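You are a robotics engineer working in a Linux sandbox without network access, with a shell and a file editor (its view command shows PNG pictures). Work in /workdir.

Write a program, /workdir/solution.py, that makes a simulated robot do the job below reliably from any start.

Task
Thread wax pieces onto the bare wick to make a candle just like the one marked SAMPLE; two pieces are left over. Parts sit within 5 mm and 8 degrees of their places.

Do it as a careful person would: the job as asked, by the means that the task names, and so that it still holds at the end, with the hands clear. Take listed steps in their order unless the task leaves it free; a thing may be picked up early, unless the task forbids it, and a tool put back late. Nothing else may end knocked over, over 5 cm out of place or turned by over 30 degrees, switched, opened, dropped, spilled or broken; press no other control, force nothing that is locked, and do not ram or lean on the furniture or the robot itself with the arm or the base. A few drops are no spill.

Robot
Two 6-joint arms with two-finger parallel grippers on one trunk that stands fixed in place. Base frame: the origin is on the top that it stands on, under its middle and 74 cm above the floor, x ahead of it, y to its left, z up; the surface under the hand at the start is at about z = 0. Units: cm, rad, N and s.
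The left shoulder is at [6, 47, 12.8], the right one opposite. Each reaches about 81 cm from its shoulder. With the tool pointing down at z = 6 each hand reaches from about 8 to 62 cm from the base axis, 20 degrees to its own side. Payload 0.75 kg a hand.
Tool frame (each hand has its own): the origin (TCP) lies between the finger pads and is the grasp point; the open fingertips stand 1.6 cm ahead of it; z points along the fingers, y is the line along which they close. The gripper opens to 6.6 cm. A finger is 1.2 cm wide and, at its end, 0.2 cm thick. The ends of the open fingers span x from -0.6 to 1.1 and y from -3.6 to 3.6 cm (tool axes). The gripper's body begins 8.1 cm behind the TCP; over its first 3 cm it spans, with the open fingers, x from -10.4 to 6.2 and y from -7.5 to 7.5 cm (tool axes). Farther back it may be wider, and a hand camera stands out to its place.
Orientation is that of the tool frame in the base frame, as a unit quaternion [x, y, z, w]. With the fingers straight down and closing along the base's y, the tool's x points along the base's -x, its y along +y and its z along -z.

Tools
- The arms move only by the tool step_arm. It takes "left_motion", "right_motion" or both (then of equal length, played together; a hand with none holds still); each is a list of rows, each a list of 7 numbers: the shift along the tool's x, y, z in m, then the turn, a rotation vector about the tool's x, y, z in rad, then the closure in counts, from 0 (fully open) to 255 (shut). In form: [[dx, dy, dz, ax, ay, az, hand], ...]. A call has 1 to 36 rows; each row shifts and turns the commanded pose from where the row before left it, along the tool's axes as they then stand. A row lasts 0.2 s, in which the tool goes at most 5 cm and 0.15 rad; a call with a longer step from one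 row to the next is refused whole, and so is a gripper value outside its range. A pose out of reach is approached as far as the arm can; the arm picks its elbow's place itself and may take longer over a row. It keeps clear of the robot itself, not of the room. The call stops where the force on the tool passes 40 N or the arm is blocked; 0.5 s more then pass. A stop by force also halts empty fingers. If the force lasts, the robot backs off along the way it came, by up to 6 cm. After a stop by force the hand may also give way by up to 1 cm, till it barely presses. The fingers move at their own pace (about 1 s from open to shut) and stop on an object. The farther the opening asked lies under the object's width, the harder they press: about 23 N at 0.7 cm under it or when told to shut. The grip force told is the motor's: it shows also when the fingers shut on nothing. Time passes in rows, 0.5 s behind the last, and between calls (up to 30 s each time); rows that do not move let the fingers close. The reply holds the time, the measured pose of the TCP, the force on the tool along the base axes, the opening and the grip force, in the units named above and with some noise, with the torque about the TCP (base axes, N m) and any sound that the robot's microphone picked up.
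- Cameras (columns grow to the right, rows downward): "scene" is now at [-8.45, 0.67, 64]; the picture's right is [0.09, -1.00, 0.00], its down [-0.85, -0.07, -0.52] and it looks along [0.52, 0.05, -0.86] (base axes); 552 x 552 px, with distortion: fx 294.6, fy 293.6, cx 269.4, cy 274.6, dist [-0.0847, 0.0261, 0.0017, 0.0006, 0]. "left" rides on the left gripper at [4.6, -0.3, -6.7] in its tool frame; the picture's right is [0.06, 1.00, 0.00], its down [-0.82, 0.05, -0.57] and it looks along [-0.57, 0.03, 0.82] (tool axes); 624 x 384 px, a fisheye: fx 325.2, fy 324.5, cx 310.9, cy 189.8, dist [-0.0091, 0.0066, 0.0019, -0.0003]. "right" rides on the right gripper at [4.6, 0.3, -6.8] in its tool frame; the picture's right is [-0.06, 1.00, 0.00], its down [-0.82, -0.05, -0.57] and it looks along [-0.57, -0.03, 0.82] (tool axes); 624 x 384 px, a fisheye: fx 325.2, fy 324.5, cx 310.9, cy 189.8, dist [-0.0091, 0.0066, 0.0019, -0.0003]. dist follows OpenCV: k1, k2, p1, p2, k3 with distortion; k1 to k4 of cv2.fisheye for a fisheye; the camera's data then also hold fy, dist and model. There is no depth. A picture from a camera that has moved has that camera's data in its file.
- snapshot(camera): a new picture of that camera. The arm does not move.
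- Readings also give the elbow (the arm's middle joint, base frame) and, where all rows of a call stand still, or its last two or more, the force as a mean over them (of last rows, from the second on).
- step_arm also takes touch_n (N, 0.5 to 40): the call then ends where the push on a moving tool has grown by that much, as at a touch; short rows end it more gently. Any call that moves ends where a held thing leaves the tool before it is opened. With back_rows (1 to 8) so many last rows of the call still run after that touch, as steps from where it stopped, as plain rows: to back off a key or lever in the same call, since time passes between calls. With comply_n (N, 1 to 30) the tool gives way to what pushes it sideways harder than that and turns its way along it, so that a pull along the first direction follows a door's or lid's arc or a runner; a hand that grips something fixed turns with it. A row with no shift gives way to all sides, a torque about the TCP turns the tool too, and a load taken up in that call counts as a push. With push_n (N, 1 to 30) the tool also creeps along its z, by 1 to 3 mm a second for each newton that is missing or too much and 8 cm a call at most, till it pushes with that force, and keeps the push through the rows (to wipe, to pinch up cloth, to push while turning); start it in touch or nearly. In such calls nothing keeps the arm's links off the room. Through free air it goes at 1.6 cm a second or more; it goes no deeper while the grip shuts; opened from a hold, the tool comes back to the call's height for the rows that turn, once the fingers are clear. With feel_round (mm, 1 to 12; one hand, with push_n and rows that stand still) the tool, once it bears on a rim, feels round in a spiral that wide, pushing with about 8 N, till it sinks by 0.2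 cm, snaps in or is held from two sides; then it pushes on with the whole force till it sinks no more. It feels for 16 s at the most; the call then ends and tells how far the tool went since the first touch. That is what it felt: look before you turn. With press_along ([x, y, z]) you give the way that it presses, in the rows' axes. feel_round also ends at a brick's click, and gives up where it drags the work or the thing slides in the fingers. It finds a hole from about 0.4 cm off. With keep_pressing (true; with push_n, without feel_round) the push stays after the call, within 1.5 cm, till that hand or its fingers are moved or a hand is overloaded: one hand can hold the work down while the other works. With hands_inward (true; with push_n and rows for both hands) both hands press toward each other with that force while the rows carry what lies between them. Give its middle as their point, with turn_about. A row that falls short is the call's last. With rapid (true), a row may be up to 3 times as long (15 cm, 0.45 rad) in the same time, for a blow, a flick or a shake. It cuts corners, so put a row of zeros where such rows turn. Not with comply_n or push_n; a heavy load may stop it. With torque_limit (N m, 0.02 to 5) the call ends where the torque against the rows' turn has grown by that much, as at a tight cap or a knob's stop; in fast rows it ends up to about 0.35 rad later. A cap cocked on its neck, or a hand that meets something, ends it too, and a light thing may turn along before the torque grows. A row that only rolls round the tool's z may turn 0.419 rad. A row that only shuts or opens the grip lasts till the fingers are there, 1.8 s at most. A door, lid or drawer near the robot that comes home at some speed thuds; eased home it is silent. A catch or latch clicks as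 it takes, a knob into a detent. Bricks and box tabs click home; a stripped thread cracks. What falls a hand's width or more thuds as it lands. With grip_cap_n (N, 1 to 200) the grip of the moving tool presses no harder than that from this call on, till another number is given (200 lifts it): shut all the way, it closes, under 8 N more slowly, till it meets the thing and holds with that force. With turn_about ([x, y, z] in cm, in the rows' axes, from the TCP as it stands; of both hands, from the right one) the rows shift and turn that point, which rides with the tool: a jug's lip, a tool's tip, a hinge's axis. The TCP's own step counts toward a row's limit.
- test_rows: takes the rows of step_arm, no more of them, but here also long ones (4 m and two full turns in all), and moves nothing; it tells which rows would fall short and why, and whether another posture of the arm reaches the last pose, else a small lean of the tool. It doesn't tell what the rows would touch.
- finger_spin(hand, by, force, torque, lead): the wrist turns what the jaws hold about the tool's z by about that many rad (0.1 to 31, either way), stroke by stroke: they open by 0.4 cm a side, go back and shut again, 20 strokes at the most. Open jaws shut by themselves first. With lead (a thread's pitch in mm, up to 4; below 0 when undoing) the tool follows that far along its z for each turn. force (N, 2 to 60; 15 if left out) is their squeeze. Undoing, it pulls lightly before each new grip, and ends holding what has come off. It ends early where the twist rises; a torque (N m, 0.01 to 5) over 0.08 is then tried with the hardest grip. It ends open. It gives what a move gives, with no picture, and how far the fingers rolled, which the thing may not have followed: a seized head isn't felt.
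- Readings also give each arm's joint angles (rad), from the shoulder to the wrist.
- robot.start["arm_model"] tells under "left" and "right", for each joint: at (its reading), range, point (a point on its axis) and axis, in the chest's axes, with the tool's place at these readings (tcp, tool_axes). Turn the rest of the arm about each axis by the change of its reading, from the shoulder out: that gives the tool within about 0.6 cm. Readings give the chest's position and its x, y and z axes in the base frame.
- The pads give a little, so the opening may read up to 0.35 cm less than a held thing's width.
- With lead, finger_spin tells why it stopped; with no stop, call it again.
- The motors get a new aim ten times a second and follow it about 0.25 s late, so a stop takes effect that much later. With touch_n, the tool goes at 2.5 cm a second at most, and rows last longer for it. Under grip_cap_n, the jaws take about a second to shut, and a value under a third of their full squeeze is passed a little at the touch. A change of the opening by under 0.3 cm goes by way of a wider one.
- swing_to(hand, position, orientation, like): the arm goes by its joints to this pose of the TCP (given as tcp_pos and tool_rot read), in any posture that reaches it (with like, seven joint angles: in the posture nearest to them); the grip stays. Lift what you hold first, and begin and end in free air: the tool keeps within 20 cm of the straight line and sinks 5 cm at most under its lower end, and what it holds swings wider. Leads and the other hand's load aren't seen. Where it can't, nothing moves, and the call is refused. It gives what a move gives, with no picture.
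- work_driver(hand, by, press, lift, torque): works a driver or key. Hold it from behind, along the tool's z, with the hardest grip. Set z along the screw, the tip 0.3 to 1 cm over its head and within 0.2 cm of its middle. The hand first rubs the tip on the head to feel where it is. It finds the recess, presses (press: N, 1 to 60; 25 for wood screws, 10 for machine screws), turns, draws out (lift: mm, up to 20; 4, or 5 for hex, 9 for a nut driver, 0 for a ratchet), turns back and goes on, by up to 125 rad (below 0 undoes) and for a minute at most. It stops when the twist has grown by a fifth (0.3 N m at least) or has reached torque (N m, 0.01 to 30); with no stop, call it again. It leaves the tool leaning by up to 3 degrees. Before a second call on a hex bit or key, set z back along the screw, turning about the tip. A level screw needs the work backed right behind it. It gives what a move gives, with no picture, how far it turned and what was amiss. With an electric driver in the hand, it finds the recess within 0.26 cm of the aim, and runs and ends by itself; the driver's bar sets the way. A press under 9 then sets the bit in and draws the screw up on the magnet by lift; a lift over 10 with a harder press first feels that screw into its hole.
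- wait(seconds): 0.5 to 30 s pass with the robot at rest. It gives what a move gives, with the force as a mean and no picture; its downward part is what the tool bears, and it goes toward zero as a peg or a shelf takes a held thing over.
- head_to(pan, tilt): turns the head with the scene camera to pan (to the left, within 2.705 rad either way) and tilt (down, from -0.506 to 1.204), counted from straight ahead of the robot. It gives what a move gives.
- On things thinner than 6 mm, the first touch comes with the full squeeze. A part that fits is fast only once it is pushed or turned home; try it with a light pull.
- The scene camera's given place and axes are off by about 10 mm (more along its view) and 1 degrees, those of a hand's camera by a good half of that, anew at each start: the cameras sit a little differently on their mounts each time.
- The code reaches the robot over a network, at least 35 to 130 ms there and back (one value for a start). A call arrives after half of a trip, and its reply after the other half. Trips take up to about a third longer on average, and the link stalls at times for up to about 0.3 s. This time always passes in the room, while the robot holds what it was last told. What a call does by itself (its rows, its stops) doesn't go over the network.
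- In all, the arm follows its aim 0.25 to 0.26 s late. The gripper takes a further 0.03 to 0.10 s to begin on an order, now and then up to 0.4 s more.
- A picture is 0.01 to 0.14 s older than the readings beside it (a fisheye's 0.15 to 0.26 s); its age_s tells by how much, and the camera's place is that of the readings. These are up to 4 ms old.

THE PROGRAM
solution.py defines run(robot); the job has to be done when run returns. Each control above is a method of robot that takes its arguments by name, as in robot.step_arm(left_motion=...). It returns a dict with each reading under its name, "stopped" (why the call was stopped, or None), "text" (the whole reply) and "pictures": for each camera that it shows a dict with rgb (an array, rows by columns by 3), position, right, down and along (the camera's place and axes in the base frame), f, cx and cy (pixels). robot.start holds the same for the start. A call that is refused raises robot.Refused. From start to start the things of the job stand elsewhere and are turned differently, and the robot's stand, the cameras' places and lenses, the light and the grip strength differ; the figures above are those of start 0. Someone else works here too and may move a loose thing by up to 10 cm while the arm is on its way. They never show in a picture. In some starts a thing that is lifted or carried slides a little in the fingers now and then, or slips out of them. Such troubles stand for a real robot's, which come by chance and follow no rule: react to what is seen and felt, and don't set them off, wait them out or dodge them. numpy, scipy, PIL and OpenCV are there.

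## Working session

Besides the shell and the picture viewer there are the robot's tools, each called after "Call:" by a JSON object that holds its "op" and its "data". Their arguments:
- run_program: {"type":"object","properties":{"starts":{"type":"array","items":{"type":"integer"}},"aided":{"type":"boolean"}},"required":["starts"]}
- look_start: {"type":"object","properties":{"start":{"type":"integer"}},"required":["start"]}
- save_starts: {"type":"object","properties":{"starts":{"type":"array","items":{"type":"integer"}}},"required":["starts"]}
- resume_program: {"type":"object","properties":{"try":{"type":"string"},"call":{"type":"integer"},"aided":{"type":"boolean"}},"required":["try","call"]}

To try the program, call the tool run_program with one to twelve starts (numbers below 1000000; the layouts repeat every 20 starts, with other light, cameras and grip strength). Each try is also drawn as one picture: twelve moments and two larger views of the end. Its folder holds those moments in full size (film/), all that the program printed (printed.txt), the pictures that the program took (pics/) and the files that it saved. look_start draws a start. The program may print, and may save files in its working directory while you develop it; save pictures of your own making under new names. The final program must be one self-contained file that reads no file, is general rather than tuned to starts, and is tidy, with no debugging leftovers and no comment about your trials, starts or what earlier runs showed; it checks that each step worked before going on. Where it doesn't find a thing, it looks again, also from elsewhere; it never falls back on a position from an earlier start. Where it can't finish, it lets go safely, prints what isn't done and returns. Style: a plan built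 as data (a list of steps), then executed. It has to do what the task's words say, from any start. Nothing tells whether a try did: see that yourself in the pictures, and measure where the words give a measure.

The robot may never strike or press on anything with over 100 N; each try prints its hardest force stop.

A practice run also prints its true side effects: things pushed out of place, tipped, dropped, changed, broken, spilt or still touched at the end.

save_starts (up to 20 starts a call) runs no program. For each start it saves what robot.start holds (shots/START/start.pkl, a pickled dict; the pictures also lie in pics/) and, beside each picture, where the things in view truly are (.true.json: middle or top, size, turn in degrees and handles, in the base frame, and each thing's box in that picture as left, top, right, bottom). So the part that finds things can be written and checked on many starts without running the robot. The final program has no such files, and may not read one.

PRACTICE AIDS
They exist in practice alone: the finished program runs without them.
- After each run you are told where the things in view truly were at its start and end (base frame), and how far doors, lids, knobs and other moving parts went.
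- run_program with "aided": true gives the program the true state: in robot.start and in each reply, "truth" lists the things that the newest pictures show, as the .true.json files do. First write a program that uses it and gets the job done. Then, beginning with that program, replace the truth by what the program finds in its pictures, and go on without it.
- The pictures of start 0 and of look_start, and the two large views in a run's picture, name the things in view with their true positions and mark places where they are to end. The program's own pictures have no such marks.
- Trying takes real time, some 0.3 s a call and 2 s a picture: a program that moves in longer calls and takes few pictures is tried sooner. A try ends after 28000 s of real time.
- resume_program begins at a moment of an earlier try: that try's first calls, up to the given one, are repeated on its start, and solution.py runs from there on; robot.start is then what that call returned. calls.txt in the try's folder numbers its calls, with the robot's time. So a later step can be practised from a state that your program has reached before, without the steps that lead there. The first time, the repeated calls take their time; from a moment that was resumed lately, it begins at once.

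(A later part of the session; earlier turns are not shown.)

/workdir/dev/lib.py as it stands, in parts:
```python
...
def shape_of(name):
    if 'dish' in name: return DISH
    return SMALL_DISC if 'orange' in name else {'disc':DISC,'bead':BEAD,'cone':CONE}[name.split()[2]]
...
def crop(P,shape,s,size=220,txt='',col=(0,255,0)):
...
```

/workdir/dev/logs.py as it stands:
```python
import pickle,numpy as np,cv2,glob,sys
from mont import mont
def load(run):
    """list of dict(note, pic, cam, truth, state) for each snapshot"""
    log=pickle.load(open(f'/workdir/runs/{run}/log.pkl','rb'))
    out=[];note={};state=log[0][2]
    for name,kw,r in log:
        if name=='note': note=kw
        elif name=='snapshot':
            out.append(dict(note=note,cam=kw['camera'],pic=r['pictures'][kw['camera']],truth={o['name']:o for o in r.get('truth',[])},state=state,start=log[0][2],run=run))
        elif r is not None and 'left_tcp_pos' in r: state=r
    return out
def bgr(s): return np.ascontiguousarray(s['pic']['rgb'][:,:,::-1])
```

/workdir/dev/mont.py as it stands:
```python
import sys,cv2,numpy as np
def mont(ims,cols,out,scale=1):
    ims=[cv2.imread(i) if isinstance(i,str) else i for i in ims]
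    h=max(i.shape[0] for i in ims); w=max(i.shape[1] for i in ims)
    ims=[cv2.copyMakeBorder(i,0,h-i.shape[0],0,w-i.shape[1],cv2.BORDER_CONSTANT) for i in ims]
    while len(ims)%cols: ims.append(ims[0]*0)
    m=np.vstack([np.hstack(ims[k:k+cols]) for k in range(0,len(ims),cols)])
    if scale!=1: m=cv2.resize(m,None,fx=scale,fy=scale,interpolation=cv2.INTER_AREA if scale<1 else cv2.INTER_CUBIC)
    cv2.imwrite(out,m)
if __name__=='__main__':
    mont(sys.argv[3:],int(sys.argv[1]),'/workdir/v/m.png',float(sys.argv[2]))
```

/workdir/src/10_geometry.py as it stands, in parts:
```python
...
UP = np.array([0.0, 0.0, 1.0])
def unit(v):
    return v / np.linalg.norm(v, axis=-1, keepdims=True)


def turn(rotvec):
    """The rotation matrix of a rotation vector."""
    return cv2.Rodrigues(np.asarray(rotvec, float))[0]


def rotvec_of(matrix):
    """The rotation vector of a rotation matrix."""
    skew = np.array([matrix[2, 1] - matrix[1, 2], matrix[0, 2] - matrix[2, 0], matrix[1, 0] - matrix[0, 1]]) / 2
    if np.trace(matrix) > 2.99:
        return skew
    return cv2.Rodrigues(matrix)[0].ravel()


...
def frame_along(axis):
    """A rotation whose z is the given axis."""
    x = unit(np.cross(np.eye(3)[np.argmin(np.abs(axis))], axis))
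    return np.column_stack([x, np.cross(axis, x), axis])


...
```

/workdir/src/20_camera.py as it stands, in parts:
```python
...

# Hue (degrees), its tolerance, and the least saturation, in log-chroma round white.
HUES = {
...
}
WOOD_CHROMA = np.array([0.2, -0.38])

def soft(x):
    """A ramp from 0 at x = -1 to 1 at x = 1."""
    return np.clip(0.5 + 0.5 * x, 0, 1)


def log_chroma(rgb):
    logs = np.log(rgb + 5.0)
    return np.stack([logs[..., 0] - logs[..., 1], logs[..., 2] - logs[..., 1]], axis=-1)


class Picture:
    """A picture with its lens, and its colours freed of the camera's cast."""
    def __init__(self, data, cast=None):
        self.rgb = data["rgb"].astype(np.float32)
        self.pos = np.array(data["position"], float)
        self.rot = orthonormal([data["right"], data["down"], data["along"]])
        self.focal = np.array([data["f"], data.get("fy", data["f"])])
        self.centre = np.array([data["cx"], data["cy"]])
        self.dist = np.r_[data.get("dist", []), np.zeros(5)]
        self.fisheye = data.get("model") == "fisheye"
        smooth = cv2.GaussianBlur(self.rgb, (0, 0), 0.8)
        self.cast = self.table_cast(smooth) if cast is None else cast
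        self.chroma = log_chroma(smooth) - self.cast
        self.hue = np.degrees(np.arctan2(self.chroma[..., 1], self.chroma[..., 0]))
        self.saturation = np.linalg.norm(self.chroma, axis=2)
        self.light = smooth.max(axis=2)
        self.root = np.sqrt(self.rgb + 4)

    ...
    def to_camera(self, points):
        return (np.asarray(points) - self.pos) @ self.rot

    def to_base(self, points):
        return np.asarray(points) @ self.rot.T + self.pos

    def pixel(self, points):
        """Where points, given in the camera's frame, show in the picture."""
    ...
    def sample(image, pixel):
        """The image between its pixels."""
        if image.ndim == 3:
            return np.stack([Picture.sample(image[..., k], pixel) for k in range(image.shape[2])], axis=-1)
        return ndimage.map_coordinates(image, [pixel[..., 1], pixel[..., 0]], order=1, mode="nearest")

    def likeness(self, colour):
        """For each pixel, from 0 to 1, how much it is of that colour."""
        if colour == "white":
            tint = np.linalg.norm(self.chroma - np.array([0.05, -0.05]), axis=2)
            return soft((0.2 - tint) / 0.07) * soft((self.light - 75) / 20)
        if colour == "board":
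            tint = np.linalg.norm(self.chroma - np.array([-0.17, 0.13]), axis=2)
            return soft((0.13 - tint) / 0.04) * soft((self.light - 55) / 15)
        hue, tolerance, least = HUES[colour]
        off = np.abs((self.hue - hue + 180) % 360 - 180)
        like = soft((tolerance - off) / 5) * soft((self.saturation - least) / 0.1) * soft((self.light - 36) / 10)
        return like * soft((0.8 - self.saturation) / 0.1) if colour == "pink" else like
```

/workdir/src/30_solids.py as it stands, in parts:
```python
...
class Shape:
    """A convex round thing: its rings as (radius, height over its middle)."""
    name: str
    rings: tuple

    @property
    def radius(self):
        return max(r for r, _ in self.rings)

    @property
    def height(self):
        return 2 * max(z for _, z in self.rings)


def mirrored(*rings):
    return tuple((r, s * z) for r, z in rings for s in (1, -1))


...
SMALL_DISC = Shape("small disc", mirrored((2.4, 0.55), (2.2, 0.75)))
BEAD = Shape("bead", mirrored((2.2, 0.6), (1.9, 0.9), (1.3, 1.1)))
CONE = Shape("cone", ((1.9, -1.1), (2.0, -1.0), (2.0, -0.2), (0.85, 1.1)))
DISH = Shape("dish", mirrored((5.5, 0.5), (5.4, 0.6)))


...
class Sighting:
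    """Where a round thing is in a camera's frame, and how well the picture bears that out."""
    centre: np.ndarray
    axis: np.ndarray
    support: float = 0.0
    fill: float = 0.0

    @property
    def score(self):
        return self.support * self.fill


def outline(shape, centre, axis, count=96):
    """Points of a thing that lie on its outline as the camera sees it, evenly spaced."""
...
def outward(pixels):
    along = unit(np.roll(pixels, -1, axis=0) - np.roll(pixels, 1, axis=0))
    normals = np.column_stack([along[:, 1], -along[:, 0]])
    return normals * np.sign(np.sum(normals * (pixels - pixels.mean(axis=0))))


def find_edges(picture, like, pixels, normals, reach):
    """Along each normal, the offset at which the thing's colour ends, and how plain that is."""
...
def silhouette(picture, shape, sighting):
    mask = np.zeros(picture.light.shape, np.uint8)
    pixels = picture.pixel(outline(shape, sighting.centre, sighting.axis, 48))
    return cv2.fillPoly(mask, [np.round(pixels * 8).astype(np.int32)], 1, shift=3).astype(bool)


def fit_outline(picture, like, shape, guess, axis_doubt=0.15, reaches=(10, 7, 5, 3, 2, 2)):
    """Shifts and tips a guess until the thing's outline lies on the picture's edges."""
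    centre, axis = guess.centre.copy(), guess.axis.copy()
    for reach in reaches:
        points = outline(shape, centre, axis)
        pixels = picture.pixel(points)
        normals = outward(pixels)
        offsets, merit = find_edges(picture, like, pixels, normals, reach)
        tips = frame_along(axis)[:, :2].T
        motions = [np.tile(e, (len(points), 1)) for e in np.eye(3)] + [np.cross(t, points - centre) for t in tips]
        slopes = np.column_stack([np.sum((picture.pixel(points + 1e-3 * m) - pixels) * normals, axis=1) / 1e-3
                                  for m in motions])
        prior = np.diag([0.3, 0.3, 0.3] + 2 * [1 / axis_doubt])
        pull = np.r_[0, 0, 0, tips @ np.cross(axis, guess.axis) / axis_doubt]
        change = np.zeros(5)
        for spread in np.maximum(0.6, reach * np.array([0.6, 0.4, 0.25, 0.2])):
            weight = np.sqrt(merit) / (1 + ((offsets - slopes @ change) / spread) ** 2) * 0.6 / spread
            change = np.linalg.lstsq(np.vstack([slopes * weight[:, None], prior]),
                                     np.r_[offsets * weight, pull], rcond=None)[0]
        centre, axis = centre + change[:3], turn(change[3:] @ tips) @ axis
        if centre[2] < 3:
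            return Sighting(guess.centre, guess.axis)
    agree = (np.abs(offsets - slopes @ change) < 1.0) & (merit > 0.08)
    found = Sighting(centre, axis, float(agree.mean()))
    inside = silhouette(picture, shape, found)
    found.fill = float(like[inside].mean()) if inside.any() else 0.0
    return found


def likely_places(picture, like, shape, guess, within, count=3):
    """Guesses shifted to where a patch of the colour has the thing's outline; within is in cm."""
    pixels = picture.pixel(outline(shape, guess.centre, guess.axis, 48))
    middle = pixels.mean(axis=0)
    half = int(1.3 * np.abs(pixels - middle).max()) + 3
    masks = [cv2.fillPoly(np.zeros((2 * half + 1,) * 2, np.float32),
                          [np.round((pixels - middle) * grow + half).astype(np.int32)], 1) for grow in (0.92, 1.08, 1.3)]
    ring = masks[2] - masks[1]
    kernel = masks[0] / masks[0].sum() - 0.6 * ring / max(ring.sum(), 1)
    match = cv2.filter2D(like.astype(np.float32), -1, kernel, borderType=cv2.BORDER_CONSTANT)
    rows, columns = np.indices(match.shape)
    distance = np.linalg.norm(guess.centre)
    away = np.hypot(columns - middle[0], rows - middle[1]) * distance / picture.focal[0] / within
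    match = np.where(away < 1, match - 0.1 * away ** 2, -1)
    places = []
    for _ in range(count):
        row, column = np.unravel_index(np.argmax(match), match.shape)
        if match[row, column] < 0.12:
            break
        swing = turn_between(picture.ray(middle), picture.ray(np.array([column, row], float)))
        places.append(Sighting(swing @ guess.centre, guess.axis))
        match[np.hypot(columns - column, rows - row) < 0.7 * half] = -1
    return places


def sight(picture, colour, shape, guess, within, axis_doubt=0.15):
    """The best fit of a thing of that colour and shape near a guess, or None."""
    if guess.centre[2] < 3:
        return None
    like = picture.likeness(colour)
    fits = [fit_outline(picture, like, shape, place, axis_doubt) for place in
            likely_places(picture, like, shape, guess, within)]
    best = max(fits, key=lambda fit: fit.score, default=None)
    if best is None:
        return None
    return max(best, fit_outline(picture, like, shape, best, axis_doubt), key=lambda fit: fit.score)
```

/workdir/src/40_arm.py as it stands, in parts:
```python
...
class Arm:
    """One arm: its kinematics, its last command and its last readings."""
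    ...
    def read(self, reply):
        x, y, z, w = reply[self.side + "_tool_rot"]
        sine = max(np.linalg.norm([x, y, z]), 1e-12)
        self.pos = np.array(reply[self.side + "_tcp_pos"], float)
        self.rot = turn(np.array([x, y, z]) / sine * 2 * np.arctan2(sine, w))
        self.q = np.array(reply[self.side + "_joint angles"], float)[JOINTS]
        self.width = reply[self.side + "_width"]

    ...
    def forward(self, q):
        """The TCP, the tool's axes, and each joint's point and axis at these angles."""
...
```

View /workdir/v/m.png

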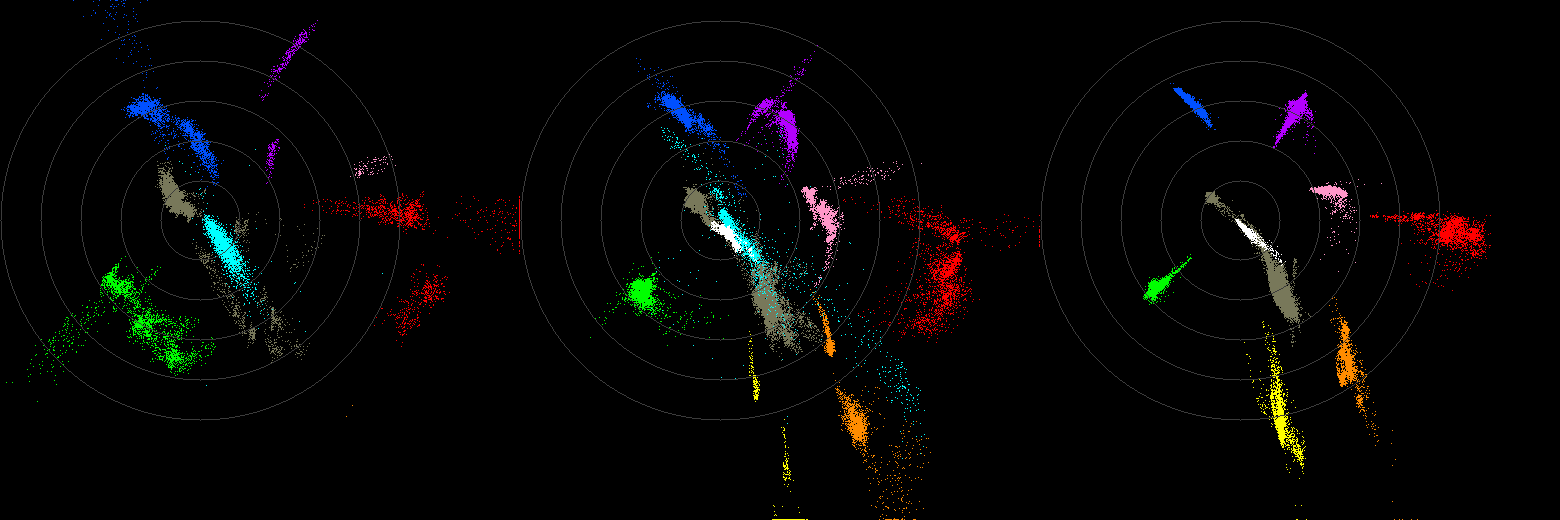

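```bash
cd /workdir/src; python3 - <<'EOF'
s=open('20_camera.py').read()
a=s.index('# Hue (degrees)');b=s.index('WOOD_CHROMA')
s=s[:a]+'''# For each colour, in log-chroma round white: the track it takes from gleam to shade,
# how far it strays from that, and the least brightness at which it can be told.
COLOURS = {
    "white": ([(0.0, 0.0), (0.06, -0.07), (0.13, -0.16)], 0.08, 52),
    "red": ([(0.85, 0.02), (1.4, -0.05), (1.1, -0.45)], 0.24, 26),
    "pink": ([(0.37, 0.15), (0.52, 0.12), (0.53, -0.15)], 0.15, 40),
    "purple": ([(0.17, 0.37), (0.28, 0.6), (0.38, 0.3)], 0.17, 26),
    "blue": ([(-0.35, 0.7), (-0.12, 0.45), (0.02, 0.32)], 0.16, 22),
    "green": ([(-0.27, -0.22), (-0.45, -0.38), (-0.15, -0.66)], 0.19, 22),
    "yellow": ([(0.1, -0.68), (0.2, -1.05), (0.33, -1.45)], 0.13, 55),
    "orange": ([(0.52, -0.5), (0.53, -0.78), (0.72, -1.15)], 0.14, 60),
    "board": ([(-0.2, 0.17), (-0.16, 0.12), (-0.11, 0.06)], 0.08, 45),
}
'''+s[b:]
a=s.index('        if colour == "white":')
s=s[:a]+'''        track, stray, least = COLOURS[colour]
        off = np.inf
        for start, end in zip(np.float32(track), np.float32(track[1:])):
            way, rest = end - start, self.chroma - start
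            part = np.clip(rest @ way / (way @ way), 0, 1)
            off = np.minimum(off, np.hypot(rest[..., 0] - part * way[0], rest[..., 1] - part * way[1]))
        return soft((stray - off) / (0.4 * stray)) * soft((self.light - least) / (0.25 * least))
'''
s=s.replace('''        self.chroma = log_chroma(smooth) - self.cast
        self.hue = np.degrees(np.arctan2(self.chroma[..., 1], self.chroma[..., 0]))
        self.saturation = np.linalg.norm(self.chroma, axis=2)
''','''        self.chroma = log_chroma(smooth) - np.float32(self.cast)
''')
open('20_camera.py','w').write(s)

s=open('30_solids.py').read()
a=s.index('def fit_outline');b=s.index('def likely_places')
s=s[:a]+'''def hole_of(shape, centre, axis):
    """The mouth of the hole on the side that faces the camera."""
    return centre - np.sign(axis @ centre) * axis * (shape.height / 2 - HOLE_SINK)


def find_hole(picture, shape, centre, axis, within):
    """The darkest hole-like spot within so many cm of where the hole should be, and its contrast."""
    mouth = hole_of(shape, centre, axis)
    middle = picture.pixel(mouth)
    spokes = picture.pixel(mouth + HOLE_RADIUS * frame_along(axis)[:, :2].T) - middle
    spread = spokes.T @ spokes + 0.8 * np.eye(2)
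    reach = within * picture.focal[0] / np.linalg.norm(mouth)
    half = int(2.4 * np.sqrt(np.linalg.eigvalsh(spread)[-1])) + 1
    size = half + int(reach) + 2
    grid = np.stack(np.meshgrid(*2 * [np.arange(-size, size + 1)]), axis=-1)
    patch = np.log(picture.sample(picture.rgb, grid + middle).mean(axis=2) + 12)
    offsets = grid[size - half:size + half + 1, size - half:size + half + 1]
    radii = np.sqrt(np.sum(offsets @ np.linalg.inv(spread) * offsets, axis=2))
    core, ring = soft((0.8 - radii) / 0.3), soft((radii - 1.5) / 0.2) * soft((2.2 - radii) / 0.2)
    sectors = [ring * (offsets @ way > 0) for way in ((1, 1), (1, -1), (-1, 1), (-1, -1))]
    inner, *outer = (cv2.filter2D(patch, -1, k / k.sum()) for k in [core] + sectors)
    contrast = np.where(np.linalg.norm(grid, axis=2) <= reach + 1, np.min(outer, axis=0) - inner, 0)
    plain = np.maximum(contrast - 0.7 * contrast.max(), 0)
    labels = ndimage.label(plain > 0)[0]
    plain *= labels == labels.ravel()[np.argmax(plain)]
    if plain.sum() == 0:
        return middle, 0.0
    return middle + np.tensordot(plain, grid, 2) / plain.sum(), float(contrast.max())


def fit_outline(picture, like, shape, guess, axis_doubt, reaches=(10, 7, 5, 3, 2, 2)):
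    """Shifts and tips a guess until the thing's outline and its hole lie where the picture has them."""
    centre, axis = guess.centre.copy(), guess.axis.copy()
    for reach in reaches:
        points = outline(shape, centre, axis)
        normals = outward(picture.pixel(points))
        offsets, merit = find_edges(picture, like, picture.pixel(points), normals, reach)
        rim = len(points)
        if shape.holed:
            mouth = hole_of(shape, centre, axis)
            spot, contrast = find_hole(picture, shape, centre, axis, 0.11 * reach)
            points, normals = np.vstack([points, mouth, mouth]), np.vstack([normals, np.eye(2)])
            offsets = np.r_[offsets, spot - picture.pixel(mouth)]
            merit = np.r_[merit, 2 * [8 * soft((contrast - 0.25) / 0.15)]]
        pixels = picture.pixel(points)
        tips = frame_along(axis)[:, :2].T
        motions = [np.tile(e, (len(points), 1)) for e in np.eye(3)] + [np.cross(t, points - centre) for t in tips]
        slopes = np.column_stack([np.sum((picture.pixel(points + 1e-3 * m) - pixels) * normals, axis=1) / 1e-3
                                  for m in motions])
        prior = np.diag([0.3, 0.3, 0.3] + 2 * [1 / axis_doubt])
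        pull = np.r_[0, 0, 0, tips @ np.cross(axis, guess.axis) / axis_doubt]
        lenient = np.r_[np.ones(rim), np.full(len(points) - rim, 3.0)]
        change = np.zeros(5)
        for spread in np.maximum(0.6, reach * np.array([0.6, 0.4, 0.25, 0.2])):
            weight = np.sqrt(merit) / (1 + ((offsets - slopes @ change) / (spread * lenient)) ** 2) * 0.6 / spread
            change = np.linalg.lstsq(np.vstack([slopes * weight[:, None], prior]),
                                     np.r_[offsets * weight, pull], rcond=None)[0]
        centre, axis = centre + change[:3], turn(change[3:] @ tips) @ axis
        if centre[2] < 3:
            return Sighting(guess.centre, guess.axis)
    left = np.abs(offsets - slopes @ change)
    found = Sighting(centre, axis, float(np.mean((left < 1.0)[:rim] & (merit > 0.08)[:rim])))
    if shape.holed:
        found.hole = float(merit[-1] / 8 * soft((2.5 - np.hypot(*left[rim:])) / 1.0))
    inside = silhouette(picture, shape, found)
    found.fill = float(like[inside].mean()) if inside.any() else 0.0
    return found


'''+s[b:]
s=s.replace('''    fill: float = 0.0

    @property
    def score(self):
        return self.support * self.fill''','''    fill: float = 0.0
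    hole: float = 1.0

    @property
    def score(self):
        return self.support * self.fill * (0.8 + 0.2 * self.hole)''')
s=s.replace('''    rings: tuple
''','''    rings: tuple
    holed: bool = True
''').replace('''(5.4, 0.6)))
''','''(5.4, 0.6)), holed=False)
HOLE_RADIUS, HOLE_SINK = 0.3, 0.1
''')
a=s.index('def sight(')
s=s[:a]+'''def tipped(axis, degrees, count):
    """Axes that lean by so much from the given one, all the way round."""
    frame = frame_along(axis)
    return [turn(np.radians(degrees) * (frame @ [np.cos(a), np.sin(a), 0])) @ axis
            for a in np.linspace(0, 2 * np.pi, count, endpoint=False)]


def sight(picture, colour, shape, guess, within, axis_doubt=0.15, other_axes=()):
    """The best fit of a thing of that colour and shape near a guess, or None."""
    if guess.centre[2] < 3:
        return None
    like = picture.likeness(colour)
    best = None
    for axis in (guess.axis, *other_axes):
        for place in likely_places(picture, like, shape, Sighting(guess.centre, axis), within):
            fit = fit_outline(picture, like, shape, place, axis_doubt)
            if fit.score > 0.15:
                fit = max(fit, fit_outline(picture, like, shape, fit, axis_doubt), key=lambda f: f.score)
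            if best is None or fit.score > best.score:
                best = fit
        if best is not None and best.score > 0.8:
            break
    return best
'''
open('30_solids.py','w').write(s)
EOF
cd ../dev; cat > t1.py <<'EOF'
from logs import *; from lib import *
import time,pickle
ims=[];out=[]
for run in ['005_start0','005_start2','005_start8','005_start12']:
    S=load(run)
    cast={c:Picture(p).cast for c,p in S[0]['start']['pictures'].items()}
    for i,s in enumerate(S):
        n=s['note']
        if n['what'] not in('look','hover'): continue
        P=Picture(s['pic'],cast[s['cam']]); o=s['truth'].get(n['piece'])
        if o is None: continue
        sh=shape_of(n['piece']); t=time.time()
        g=Sighting(P.to_camera(o['centre']),UP@P.rot)
        f=sight(P,n['piece'].split()[0],sh,g,4,0.3,tipped(g.axis,25,5))
        out.append((run,i,f.centre,f.axis,f.score))
        if f.score<.8 or 'white' in n['piece']:
            print(s['cam'][0],n['what'][0],'%-16s'%n['piece'],'sup %.2f fill %.2f hole %.1f'%(f.support,f.fill,f.hole),'err',P.to_base(f.centre)-o['centre'],'axis cam',np.degrees(np.cross(g.axis,f.axis)),o['tilt'],'%.2fs'%(time.time()-t))
            ims.append(crop(P,sh,f,160,'%.2f %.2f'%(f.support,f.fill)))
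pickle.dump(out,open('fits.pkl','wb'))
mont(ims,8,'../v/m.png')
EOF
python3 t1.py
```

```text
l l white wax bead   sup 0.95 fill 0.97 hole 1.0 err [ 1.17 -1.5  -0.88] axis cam [-2.17 -0.96 -1.65] 0 0.25s
l h white wax bead   sup 0.88 fill 0.97 hole 1.0 err [ 1.48 -1.14 -0.63] axis cam [-0.62 -1.11 -1.92] 0 0.33s
l h pink wax disc    sup 0.86 fill 0.92 hole 1.0 err [ 3.11  3.91 -0.68] axis cam [ 0.56 -1.02 -1.79] 0 0.97s
l l white wax disc   sup 0.95 fill 0.99 hole 1.0 err [ 0.88 -0.31 -1.2 ] axis cam [ 1.07 -1.02 -1.89] 0 0.19s
l h white wax disc   sup 0.96 fill 0.97 hole 1.0 err [ 1.51 -0.52 -0.76] axis cam [ 1.29 -0.81 -1.47] 0 0.28s
l l white wax bead   sup 0.97 fill 0.96 hole 1.0 err [-0.22  0.67  0.04] axis cam [-0.99 -1.34 -2.37] 0 0.25s
l h white wax bead   sup 0.89 fill 0.96 hole 1.0 err [0.09 0.73 0.19] axis cam [-0.75 -1.29 -2.2 ] 0 0.41s
l l white wax disc   sup 0.95 fill 0.98 hole 1.0 err [-0.35  0.85  0.06] axis cam [ 0.05 -1.88 -3.39] 0 0.19s
l h white wax disc   sup 0.94 fill 0.94 hole 1.0 err [-0.04  0.82  0.19] axis cam [ 0.32 -1.33 -2.31] 0 0.27s
r h green wax bead   sup 0.77 fill 0.97 hole 1.0 err [-0.98 -0.24  0.09] axis cam [ 2.77 -0.25 -0.23] 0 1.34s
l l white wax bead   sup 0.90 fill 0.93 hole 1.0 err [ 0.67  0.43 -0.5 ] axis cam [-2.2  -0.08 -0.05] 0 0.16s
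l h white wax bead   sup 0.89 fill 0.96 hole 1.0 err [ 0.42  0.3  -0.08] axis cam [-1.39 -0.1  -0.1 ] 0 0.21s
l l white wax disc   sup 0.96 fill 0.99 hole 1.0 err [-0.16  0.41 -0.37] axis cam [-0.18  1.38  2.51] 0 0.16s
l h white wax disc   sup 0.99 fill 0.98 hole 1.0 err [ 0.01  0.22 -0.05] axis cam [0.37 1.4  2.42] 0 0.21s
r l yellow wax bead  sup 0.94 fill 0.95 hole 0.3 err [-0.12  0.54 -1.43] axis cam [ 18.26  -8.93 -14.85] 29 1.10s
r h yellow wax bead  sup 0.90 fill 0.97 hole 0.3 err [-0.24  0.78 -0.72] axis cam [ 18.28  -8.97 -14.42] 29 1.26s
l l white wax bead   sup 0.61 fill 0.95 hole 1.0 err [-0.38  0.01 -0.7 ] axis cam [-3.85 11.29 20.54] 30 1.74s
l h white wax bead   sup 0.62 fill 0.96 hole 1.0 err [ 0.08 -0.04 -0.23] axis cam [-3.   13.06 22.81] 30 2.12s
l l white wax disc   sup 0.93 fill 0.98 hole 1.0 err [-0.18 -0.23 -0.64] axis cam [-2.19 -0.77 -1.3 ] 0 0.27s
l h white wax disc   sup 0.97 fill 0.96 hole 1.0 err [ 0.1  -0.09 -0.31] axis cam [-1.1  -0.85 -1.44] 0 0.24s
```

```bash
cd /workdir/dev; cat > t3.py <<'EOF'
from logs import *; import lib; from lib import *
import pickle,collections
F=pickle.load(open('fits.pkl','rb'));R={}
D=collections.defaultdict(list)
for run,i,c,a,sc in F:
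    if run not in R: R[run]=load(run)
    s=R[run][i];n=s['note']
    if sc<.8 or n['what']!='hover':continue
    cast=Picture(s['start']['pictures'][s['cam']]).cast
    P=Picture(s['pic'],cast);D[shape_of(n['piece']).name].append((P,P.likeness(n['piece'].split()[0]),Sighting(c,a)))
def cost(sh,items):
    t=[];hr=[]
    for P,like,g in items:
        f=fit_outline(P,like,sh,g,1.0,(3,2,2))
        px=P.pixel(outline(sh,f.centre,f.axis));o,m=find_edges(P,like,px,outward(px),2)
        t.append(np.sum(m*np.minimum(o**2,1))/m.sum())
        hr.append(find_hole(P,sh,f.centre,f.axis,.3)[0]-P.pixel(hole_of(sh,f.centre,f.axis)))
    return np.mean(t)**.5,np.mean(hr,0)
def search(name,mk,x0,steps):
    x=np.array(x0,float);best=cost(mk(x),D[name][:8]);print(name,len(D[name]),best)
    for sc in(1,1,.5,.5):
        for k in range(len(x)):
            for sg in(1,-1):
                y=x.copy();y[k]+=sg*steps[k]*sc;c=cost(mk(y),D[name][:8])
                if c[0]<best[0]:best,x=c,y;break
    print(x,best)
search('disc',lambda x:Shape('d',mirrored((2.7,x[0]),(x[1],.75))),[.55,2.5],[.04,.04])
search('bead',lambda x:Shape('d',mirrored((2.2,x[0]),(x[1],x[2]),(x[3],1.1))),[.6,1.9,.9,1.3],[.05,.06,.04,.15])
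search('cone',lambda x:Shape('d',((x[0],-1.1),(2,x[1]),(2,x[2]),(x[3],1.1))),[1.9,-1,-.2,.85],[.06,.06,.05,.05])
EOF
time python3 t3.py; python3 -c "
from logs import *
S=load('005_start8')
def z(s,x,y,w,h,k): return cv2.resize((255*(bgr(s)[y:y+h,x:x+w]/255.)**.6).astype(np.uint8),None,fx=k,fy=k,interpolation=cv2.INTER_CUBIC)
mont([z(S[9],100,100,130,130,4),z(S[9],410,110,130,130,4),z(S[19],110,100,130,130,4)],3,'../v/m.png',1)"
```

```text
disc 15 (np.float64(0.31268472846711914), array([-0.07,  0.53]))
[0.55 2.5 ] (np.float64(0.31268472846711914), array([-0.07,  0.53]))
bead 13 (np.float64(0.48141822382289545), array([-0.01,  0.05]))
[0.52 1.96 0.92 1.3 ] (np.float64(0.33115433425614454), array([-0.02,  0.05]))
cone 4 (np.float64(0.3003014560992364), array([-0.07,  0.27]))
[ 1.96 -1.06 -0.13  0.85] (np.float64(0.20311985397386997), array([-0.07, -0.02]))
real	0m20.547s
user	0m19.984s
sys	0m0.714s
```

View /workdir/v/m.png

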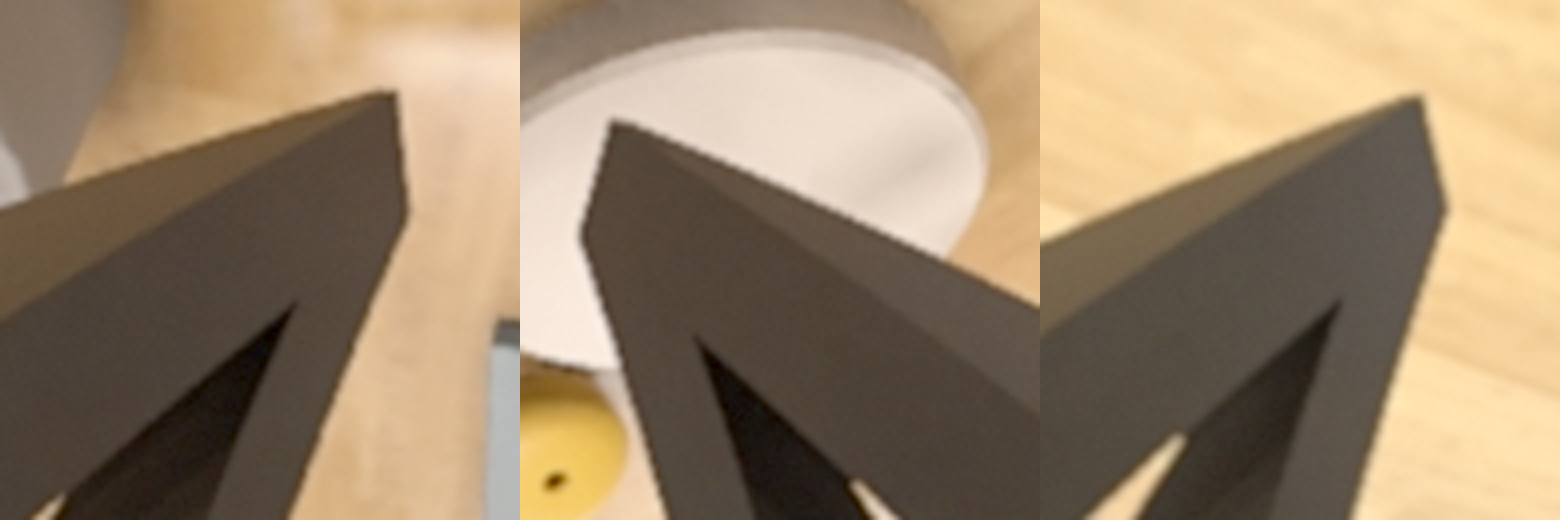

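```bash
cd /workdir/src; python3 - <<'EOF'
s=open('30_solids.py').read()
s=s.replace("mirrored((2.2, 0.6), (1.9, 0.9), (1.3, 1.1))","mirrored((2.2, 0.52), (1.96, 0.92), (1.3, 1.1))")
s=s.replace("((1.9, -1.1), (2.0, -1.0), (2.0, -0.2), (0.85, 1.1))","((2.0, -1.1), (2.0, -0.12), (0.85, 1.1))")
s+='''

# The open finger's outline near its end as the hand's camera sees it (tool frame, the +y finger).
FINGER_EDGE = np.array([(1.4, 4.2, -0.8), (0.9, 3.42, 1.6), (0.9, 3.3, 1.6), (0.0, 3.3, 1.6), (-1.5, 3.3, -1.5)])


def fit_mount(picture, rot, pos):
    """Corrects the camera's axes and place in the tool frame by where the open fingers show."""
    dark = soft((0.55 * np.percentile(picture.light[:200], 65) - picture.light) / 12).astype(np.float32)
    edges = [FINGER_EDGE * [1, side, 1] for side in (1, -1)]

    def seen(points, change):
        return picture.pixel((points - pos - change[:3]) @ rot @ turn(change[3:]))

    def solve(points, normals, targets, weight, change):
        slopes = np.column_stack([np.sum((seen(points, change + 1e-4 * e) - seen(points, change)) * normals, axis=1)
                                  for e in np.eye(6)]) / 1e-4
        misses = np.sum((targets - seen(points, change)) * normals, axis=1)
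        prior = np.diag([2, 2, 2, 150, 150, 150])
        return change + np.linalg.lstsq(np.vstack([slopes * weight[:, None], prior]),
                                        np.r_[misses * weight, -prior @ change], rcond=None)[0]

    change, corners = np.zeros(6), []
    rows, columns = np.indices(dark.shape)
    for edge in edges:
        corner = seen(edge[2], change)
        wedge = cv2.fillPoly(np.zeros((101, 101), np.uint8), [np.round(seen(edge, change) - corner + 50).astype(np.int32)], 1)
        band = (cv2.dilate(wedge, np.ones((17, 17))) - wedge).astype(np.float32)
        match = cv2.filter2D(dark, -1, wedge / np.float32(wedge.sum()) - band / band.sum())
        match[np.hypot(columns - corner[0], rows - corner[1]) > 70] = -1
        corners += 2 * [np.unravel_index(np.argmax(match), match.shape)[::-1]]
    for _ in range(3):
        change = solve(np.repeat([edge[2] for edge in edges], 2, axis=0), np.tile(np.eye(2), (2, 1)),
                       np.array(corners), np.ones(4), change)
    pieces = [(edge[k], edge[k + 1], edge[[0, 4]].mean(axis=0)) for edge in edges for k in (0, 2, 3)]
    points = np.vstack([np.linspace(a, b, 14)[1:-1] for a, b, _ in pieces])
    for reach in (9, 6, 4, 2, 2):
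        pixels, normals = seen(points, change), []
        for a, b, inside in (seen(np.array(piece), change) for piece in pieces):
            normal = unit(b - a)[::-1] * [1, -1]
            normals += 12 * [normal * np.sign(normal @ (a - inside))]
        offsets, merit = find_edges(picture, dark, pixels, np.array(normals), reach)
        weight = np.sqrt(merit) / (1 + (2 * offsets / reach) ** 2) * 0.4
        change = solve(points, np.array(normals), pixels + offsets[:, None] * normals, weight, change)
    return rot @ turn(change[3:]), pos + change[:3], float(np.mean((np.abs(offsets) < 1) & (merit > 0.1)))
'''
open('30_solids.py','w').write(s)
EOF
cd ../dev; cat > t4.py <<'EOF'
from logs import *; import lib; from lib import *
import pickle
class RB: pass
items=[]
for i in range(0,60):
    st=pickle.load(open(f'../shots/{i}/start.pkl','rb'));rb=RB();rb.start=st
    for side in('left','right'):
        a=Arm(rb,side);P=Picture(st['pictures'][side])
        items.append((P,a.rot_at.T@P.rot,a.rot_at.T@(P.pos-a.tcp_at)))
print('nominal pos',np.array([t[2] for t in items[::2]]).mean(0),np.array([t[2] for t in items]).std(0),np.array([t[0].focal[0] for t in items]).std())
def ev(n=24):
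    o=[(lambda r:np.r_[r[1]-t,np.degrees(rotvec_of(R.T@r[0])),r[2]])(fit_mount(P,R,t)) for P,R,t in items[:n]]
    return np.array(o)
def cost():
    o=ev();return -o[:,6].mean()+0.02*np.mean(o[:,3:6]**2)
E=lib.FINGER_EDGE
best=cost();print(best)
for sc in(.2,.1,.1,.05):
    for idx in([(0,0)],[(0,1)],[(1,1)],[(3,0)],[(4,0)],[(3,0),(4,0)]):
        for sg in(1,-1):
            old=E.copy()
            for k in idx:E[k]+=sg*sc*(.3 if idx==[(1,1)] else 1)
            c=cost()
            if c<best:best=c;break
            E[:]=old
    print(best,E.tolist(),flush=True)
o=ev(120);g=o[:,6]>.7
print(g.mean(),o[g].mean(0),o[g].std(0),np.sort(o[:,6])[:20])
EOF
time python3 t4.py
```

```text
nominal pos [ 4.69 -0.28 -6.93] [0.08 0.29 0.06] 5.684341886080802e-14
-0.655402799617106
-0.7269641574910897 [[1.4, 4.4, -0.8], [0.9, 3.36, 1.6], [0.9, 3.3, 1.6], [0.2, 3.3, 1.6], [-1.1, 3.3, -1.5]]
-0.7454770175858472 [[1.4, 4.4, -0.8], [0.9, 3.36, 1.6], [0.9, 3.3, 1.6], [0.1, 3.3, 1.6], [-1.0, 3.3, -1.5]]
-0.7882847359936225 [[1.4, 4.4, -0.8], [0.9, 3.3899999999999997, 1.6], [0.9, 3.3, 1.6], [0.0, 3.3, 1.6], [-0.9, 3.3, -1.5]]
-0.838596492914419 [[1.4, 4.3500000000000005, -0.8], [0.9, 3.3899999999999997, 1.6], [0.9, 3.3, 1.6], [0.0, 3.3, 1.6], [-0.7999999999999999, 3.3, -1.5]]
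1.0 [0.01 0.04 0.04 0.03 0.01 0.01 0.84] [0.47 0.35 0.59 0.04 0.04 0.25 0.03] [0.74 0.76 0.76 0.78 0.79 0.79 0.79 0.79 0.81 0.81 0.81 0.81 0.81 0.81 0.81 0.81 0.81 0.82 0.82 0.82]
real	1m24.053s
user	1m16.228s
sys	0m6.556s
```

```bash
cd /workdir/dev; cat > t5.py <<'EOF'
exec(open('t4.py').read().split("def ev")[0])
E=lib.FINGER_EDGE; E[:]=[[1.4, 4.35, -0.8], [0.9, 3.39, 1.6], [0.9, 3.3, 1.6], [0.0, 3.3, 1.6], [-0.8, 3.3, -1.5]]
last=[]
fe=lib.find_edges
def spy(*a):
    r=fe(*a);last.append(r);return r
lib.find_edges=spy
def ev(n):
    O=[];o=[]
    for P,R,t in items[:n]:
        r=fit_mount(P,R,t);O.append(last[-1][0]);o.append(np.r_[r[1]-t,np.degrees(rotvec_of(R.T@r[0])),r[2]])
    return np.array(O),np.array(o)
idx=[(0,1),(1,1),(3,0),(4,0)]
for it in range(4):
    O,o=ev(20);r=np.median(O,0);Jm=[]
    for k in idx:
        E[k]+=.03;Jm.append((np.median(ev(20)[0],0)-r)/.03);E[k]-=.03
    d=np.linalg.lstsq(np.array(Jm).T,-r,rcond=None)[0].clip(-.1,.1)
    for k,v in zip(idx,d):E[k]+=v
    print(np.abs(r).mean(),E.round(3).tolist())
O,o=ev(120);print(np.median(O,0).reshape(6,12).round(1));print(o.mean(0),o.std(0),np.sort(o[:,6])[:10])
EOF
time python3 t5.py
```

```text
nominal pos [ 4.69 -0.28 -6.93] [0.08 0.29 0.06] 5.684341886080802e-14
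0.375912898582126 [[1.4, 4.37, -0.8], [0.9, 3.404, 1.6], [0.9, 3.3, 1.6], [-0.1, 3.3, 1.6], [-0.7, 3.3, -1.5]]
0.2021654215750459 [[1.4, 4.376, -0.8], [0.9, 3.392, 1.6], [0.9, 3.3, 1.6], [-0.1, 3.3, 1.6], [-0.64, 3.3, -1.5]]
0.04762586079596076 [[1.4, 4.375, -0.8], [0.9, 3.394, 1.6], [0.9, 3.3, 1.6], [-0.103, 3.3, 1.6], [-0.631, 3.3, -1.5]]
0.04183527965789027 [[1.4, 4.382, -0.8], [0.9, 3.402, 1.6], [0.9, 3.3, 1.6], [-0.101, 3.3, 1.6], [-0.628, 3.3, -1.5]]
[[ 0.   0.   0.   0.   0.   0.  -0.   0.   0.   0.   0.  -0.1]
 [-0.1 -0.  -0.  -0.1 -0.  -0.   0.   0.   0.   0.   0.   0.1]
 [ 0.1  0.1  0.1  0.   0.   0.   0.   0.  -0.   0.   0.   0.1]
 [ 0.   0.   0.   0.   0.   0.   0.   0.1  0.1  0.   0.   0. ]
 [-0.1 -0.1 -0.1 -0.  -0.  -0.  -0.  -0.  -0.  -0.   0.   0. ]
 [ 0.   0.   0.   0.1  0.1  0.1  0.1  0.1  0.1  0.1  0.1  0. ]]
[0.02 0.04 0.04 0.   0.01 0.01 0.97] [0.47 0.34 0.58 0.05 0.07 0.26 0.04] [0.75 0.83 0.86 0.86 0.88 0.89 0.9  0.9  0.9  0.92]
real	0m33.494s
user	0m29.970s
sys	0m3.644s
```

```bash
cd /workdir/dev; sed -i 's/^FINGER_EDGE = .*/FINGER_EDGE = np.array([(1.4, 4.38, -0.8), (0.9, 3.4, 1.6), (0.9, 3.3, 1.6), (-0.1, 3.3, 1.6), (-0.63, 3.3, -1.5)])/' ../src/30_solids.py; python3 t1.py >/dev/null; cat > t6.py <<'EOF'
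from logs import *; import lib; from lib import *
import pickle,collections
from scipy.optimize import least_squares
class RB: pass
F=pickle.load(open('fits.pkl','rb'));R={}
D=collections.defaultdict(list)
for run,i,c,a,sc in F:
    if run not in R: R[run]=load(run)
    s=R[run][i];D[run,s['cam']].append((s,c,a,sc))
for (run,side),L in D.items():
    rb=RB();rb.start=L[0][0]['start'];arm=Arm(rb,side);P0=Picture(rb.start['pictures'][side])
    Rn,tn=arm.rot_at.T@P0.rot,arm.rot_at.T@(P0.pos-arm.tcp_at)
    Rm,tm,sup=fit_mount(P0,Rn,tn)
    obs=[];ms=[]
    for s,c,a,sc in L:
        P=Picture(s['pic'],P0.cast);m=fit_mount(P,Rn,tn);ms.append(np.r_[m[1]-tm,m[2]])
        o=s['truth'][s['note']['piece']]
        Rt=P.rot@Rn.T;pt=P.pos-Rt@tn;arm.read(s['state']);q=arm.solve(pt,Rt,arm.q)
        obs.append((q,Rm@c+tm,Rm@a,np.array(o['centre']),o['tilt'],'white' in s['note']['piece']))
    def res(x):
        r=[]
        for q,c,a,t,tilt,w in obs:
            p,Rr,pts,axs=arm.forward(q+x[:6])
            r+=[*(p+Rr@c-t),*(np.degrees((Rr@a)[:2])*(tilt==0)*.2)]
        return np.r_[r,x*2]
    r0=res(np.zeros(6))[:-6].reshape(-1,5)
    x=least_squares(res,np.zeros(6)).x;r=res(x)[:-6].reshape(-1,5)
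    print(run,side,len(obs),'mount',tm-tn,'spread',np.std(ms,0),np.min(ms,0)[3].round(2))
    print('   raw mean',r0.mean(0)*[1,1,1,5,5],'std',r0.std(0)*[1,1,1,5,5],' offs',np.degrees(x),'rms',(r**2).mean(0)**.5*[1,1,1,5,5])
EOF
python3 t6.py
```

```text
005_start0 left 12 mount [ 1.2  -0.29 -0.93] spread [0.07 0.04 0.07 0.22] 0.18
   raw mean [-0.1   0.12 -0.26  2.01  0.91] std [0.67 1.31 0.41 1.08 0.74]  offs [ 2.12 -0.41 -0.43 -3.39 -0.49  0.67] rms [0.64 0.97 0.32 0.49 1.02]
005_start0 right 8 mount [ 0.43  0.04 -1.51] spread [0. 0. 0. 0.] 1.0
   raw mean [ 0.27  1.16 -0.24 -0.32 -0.3 ] std [0.25 0.49 0.2  1.3  2.08]  offs [-1.36 -1.4   0.11  1.62  2.52 -1.7 ] rms [0.14 0.23 0.34 1.57 1.69]
005_start2 left 10 mount [-0.35 -0.15  0.61] spread [0.   0.   0.   0.01] 0.96
   raw mean [-0.14  0.02 -0.25  2.32  0.9 ] std [0.27 0.31 0.23 0.72 1.06]  offs [ 0.97 -0.14 -0.52 -2.5   0.52 -1.29] rms [0.1  0.08 0.18 0.35 0.65]
005_start2 right 10 mount [-0.2   0.37  0.68] spread [0.42 0.31 0.88 0.23] 0.4
   raw mean [-0.18 -0.23 -0.47  1.15 -0.54] std [0.31 0.28 0.33 1.12 1.86]  offs [ 0.48  0.33 -1.2  -1.23  1.48 -0.43] rms [0.18 0.16 0.12 1.22 1.84]
005_start8 left 14 mount [-0.28  0.07  0.46] spread [0.01 0.   0.01 0.07] 0.75
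   raw mean [ 0.18 -0.   -0.63 -0.9  -1.17] std [0.27 0.27 0.24 0.65 0.92]  offs [-0.05 -1.19  0.2   0.73  0.22  2.96] rms [0.25 0.29 0.28 0.46 0.41]
005_start8 right 6 mount [-0.45 -0.29 -0.19] spread [0.   0.   0.   0.02] 0.96
   raw mean [ 0.2   0.47 -0.69  0.78  1.45] std [0.14 0.29 0.35 0.84 1.24]  offs [-1.18 -1.93  0.85  1.86  0.57 -3.5 ] rms [0.23 0.25 0.47 0.99 0.93]
005_start12 left 10 mount [-0.36 -0.07 -0.1 ] spread [0.   0.   0.   0.02] 0.9
   raw mean [-0.05 -0.66 -0.29  0.91  1.5 ] std [0.32 0.42 0.21 0.7  1.  ]  offs [ 0.86 -0.4  -0.95 -2.95  2.72  0.13] rms [0.16 0.16 0.29 0.65 0.64]
005_start12 right 10 mount [-0.54 -0.24  0.67] spread [0.   0.   0.01 0.  ] 0.99
   raw mean [-0.05  0.58 -0.32 -1.65  1.94] std [0.24 0.22 0.13 1.91 1.86]  offs [-0.64 -1.21  0.35  1.08  0.96  6.2 ] rms [0.1  0.13 0.21 1.18 0.9 ]
```

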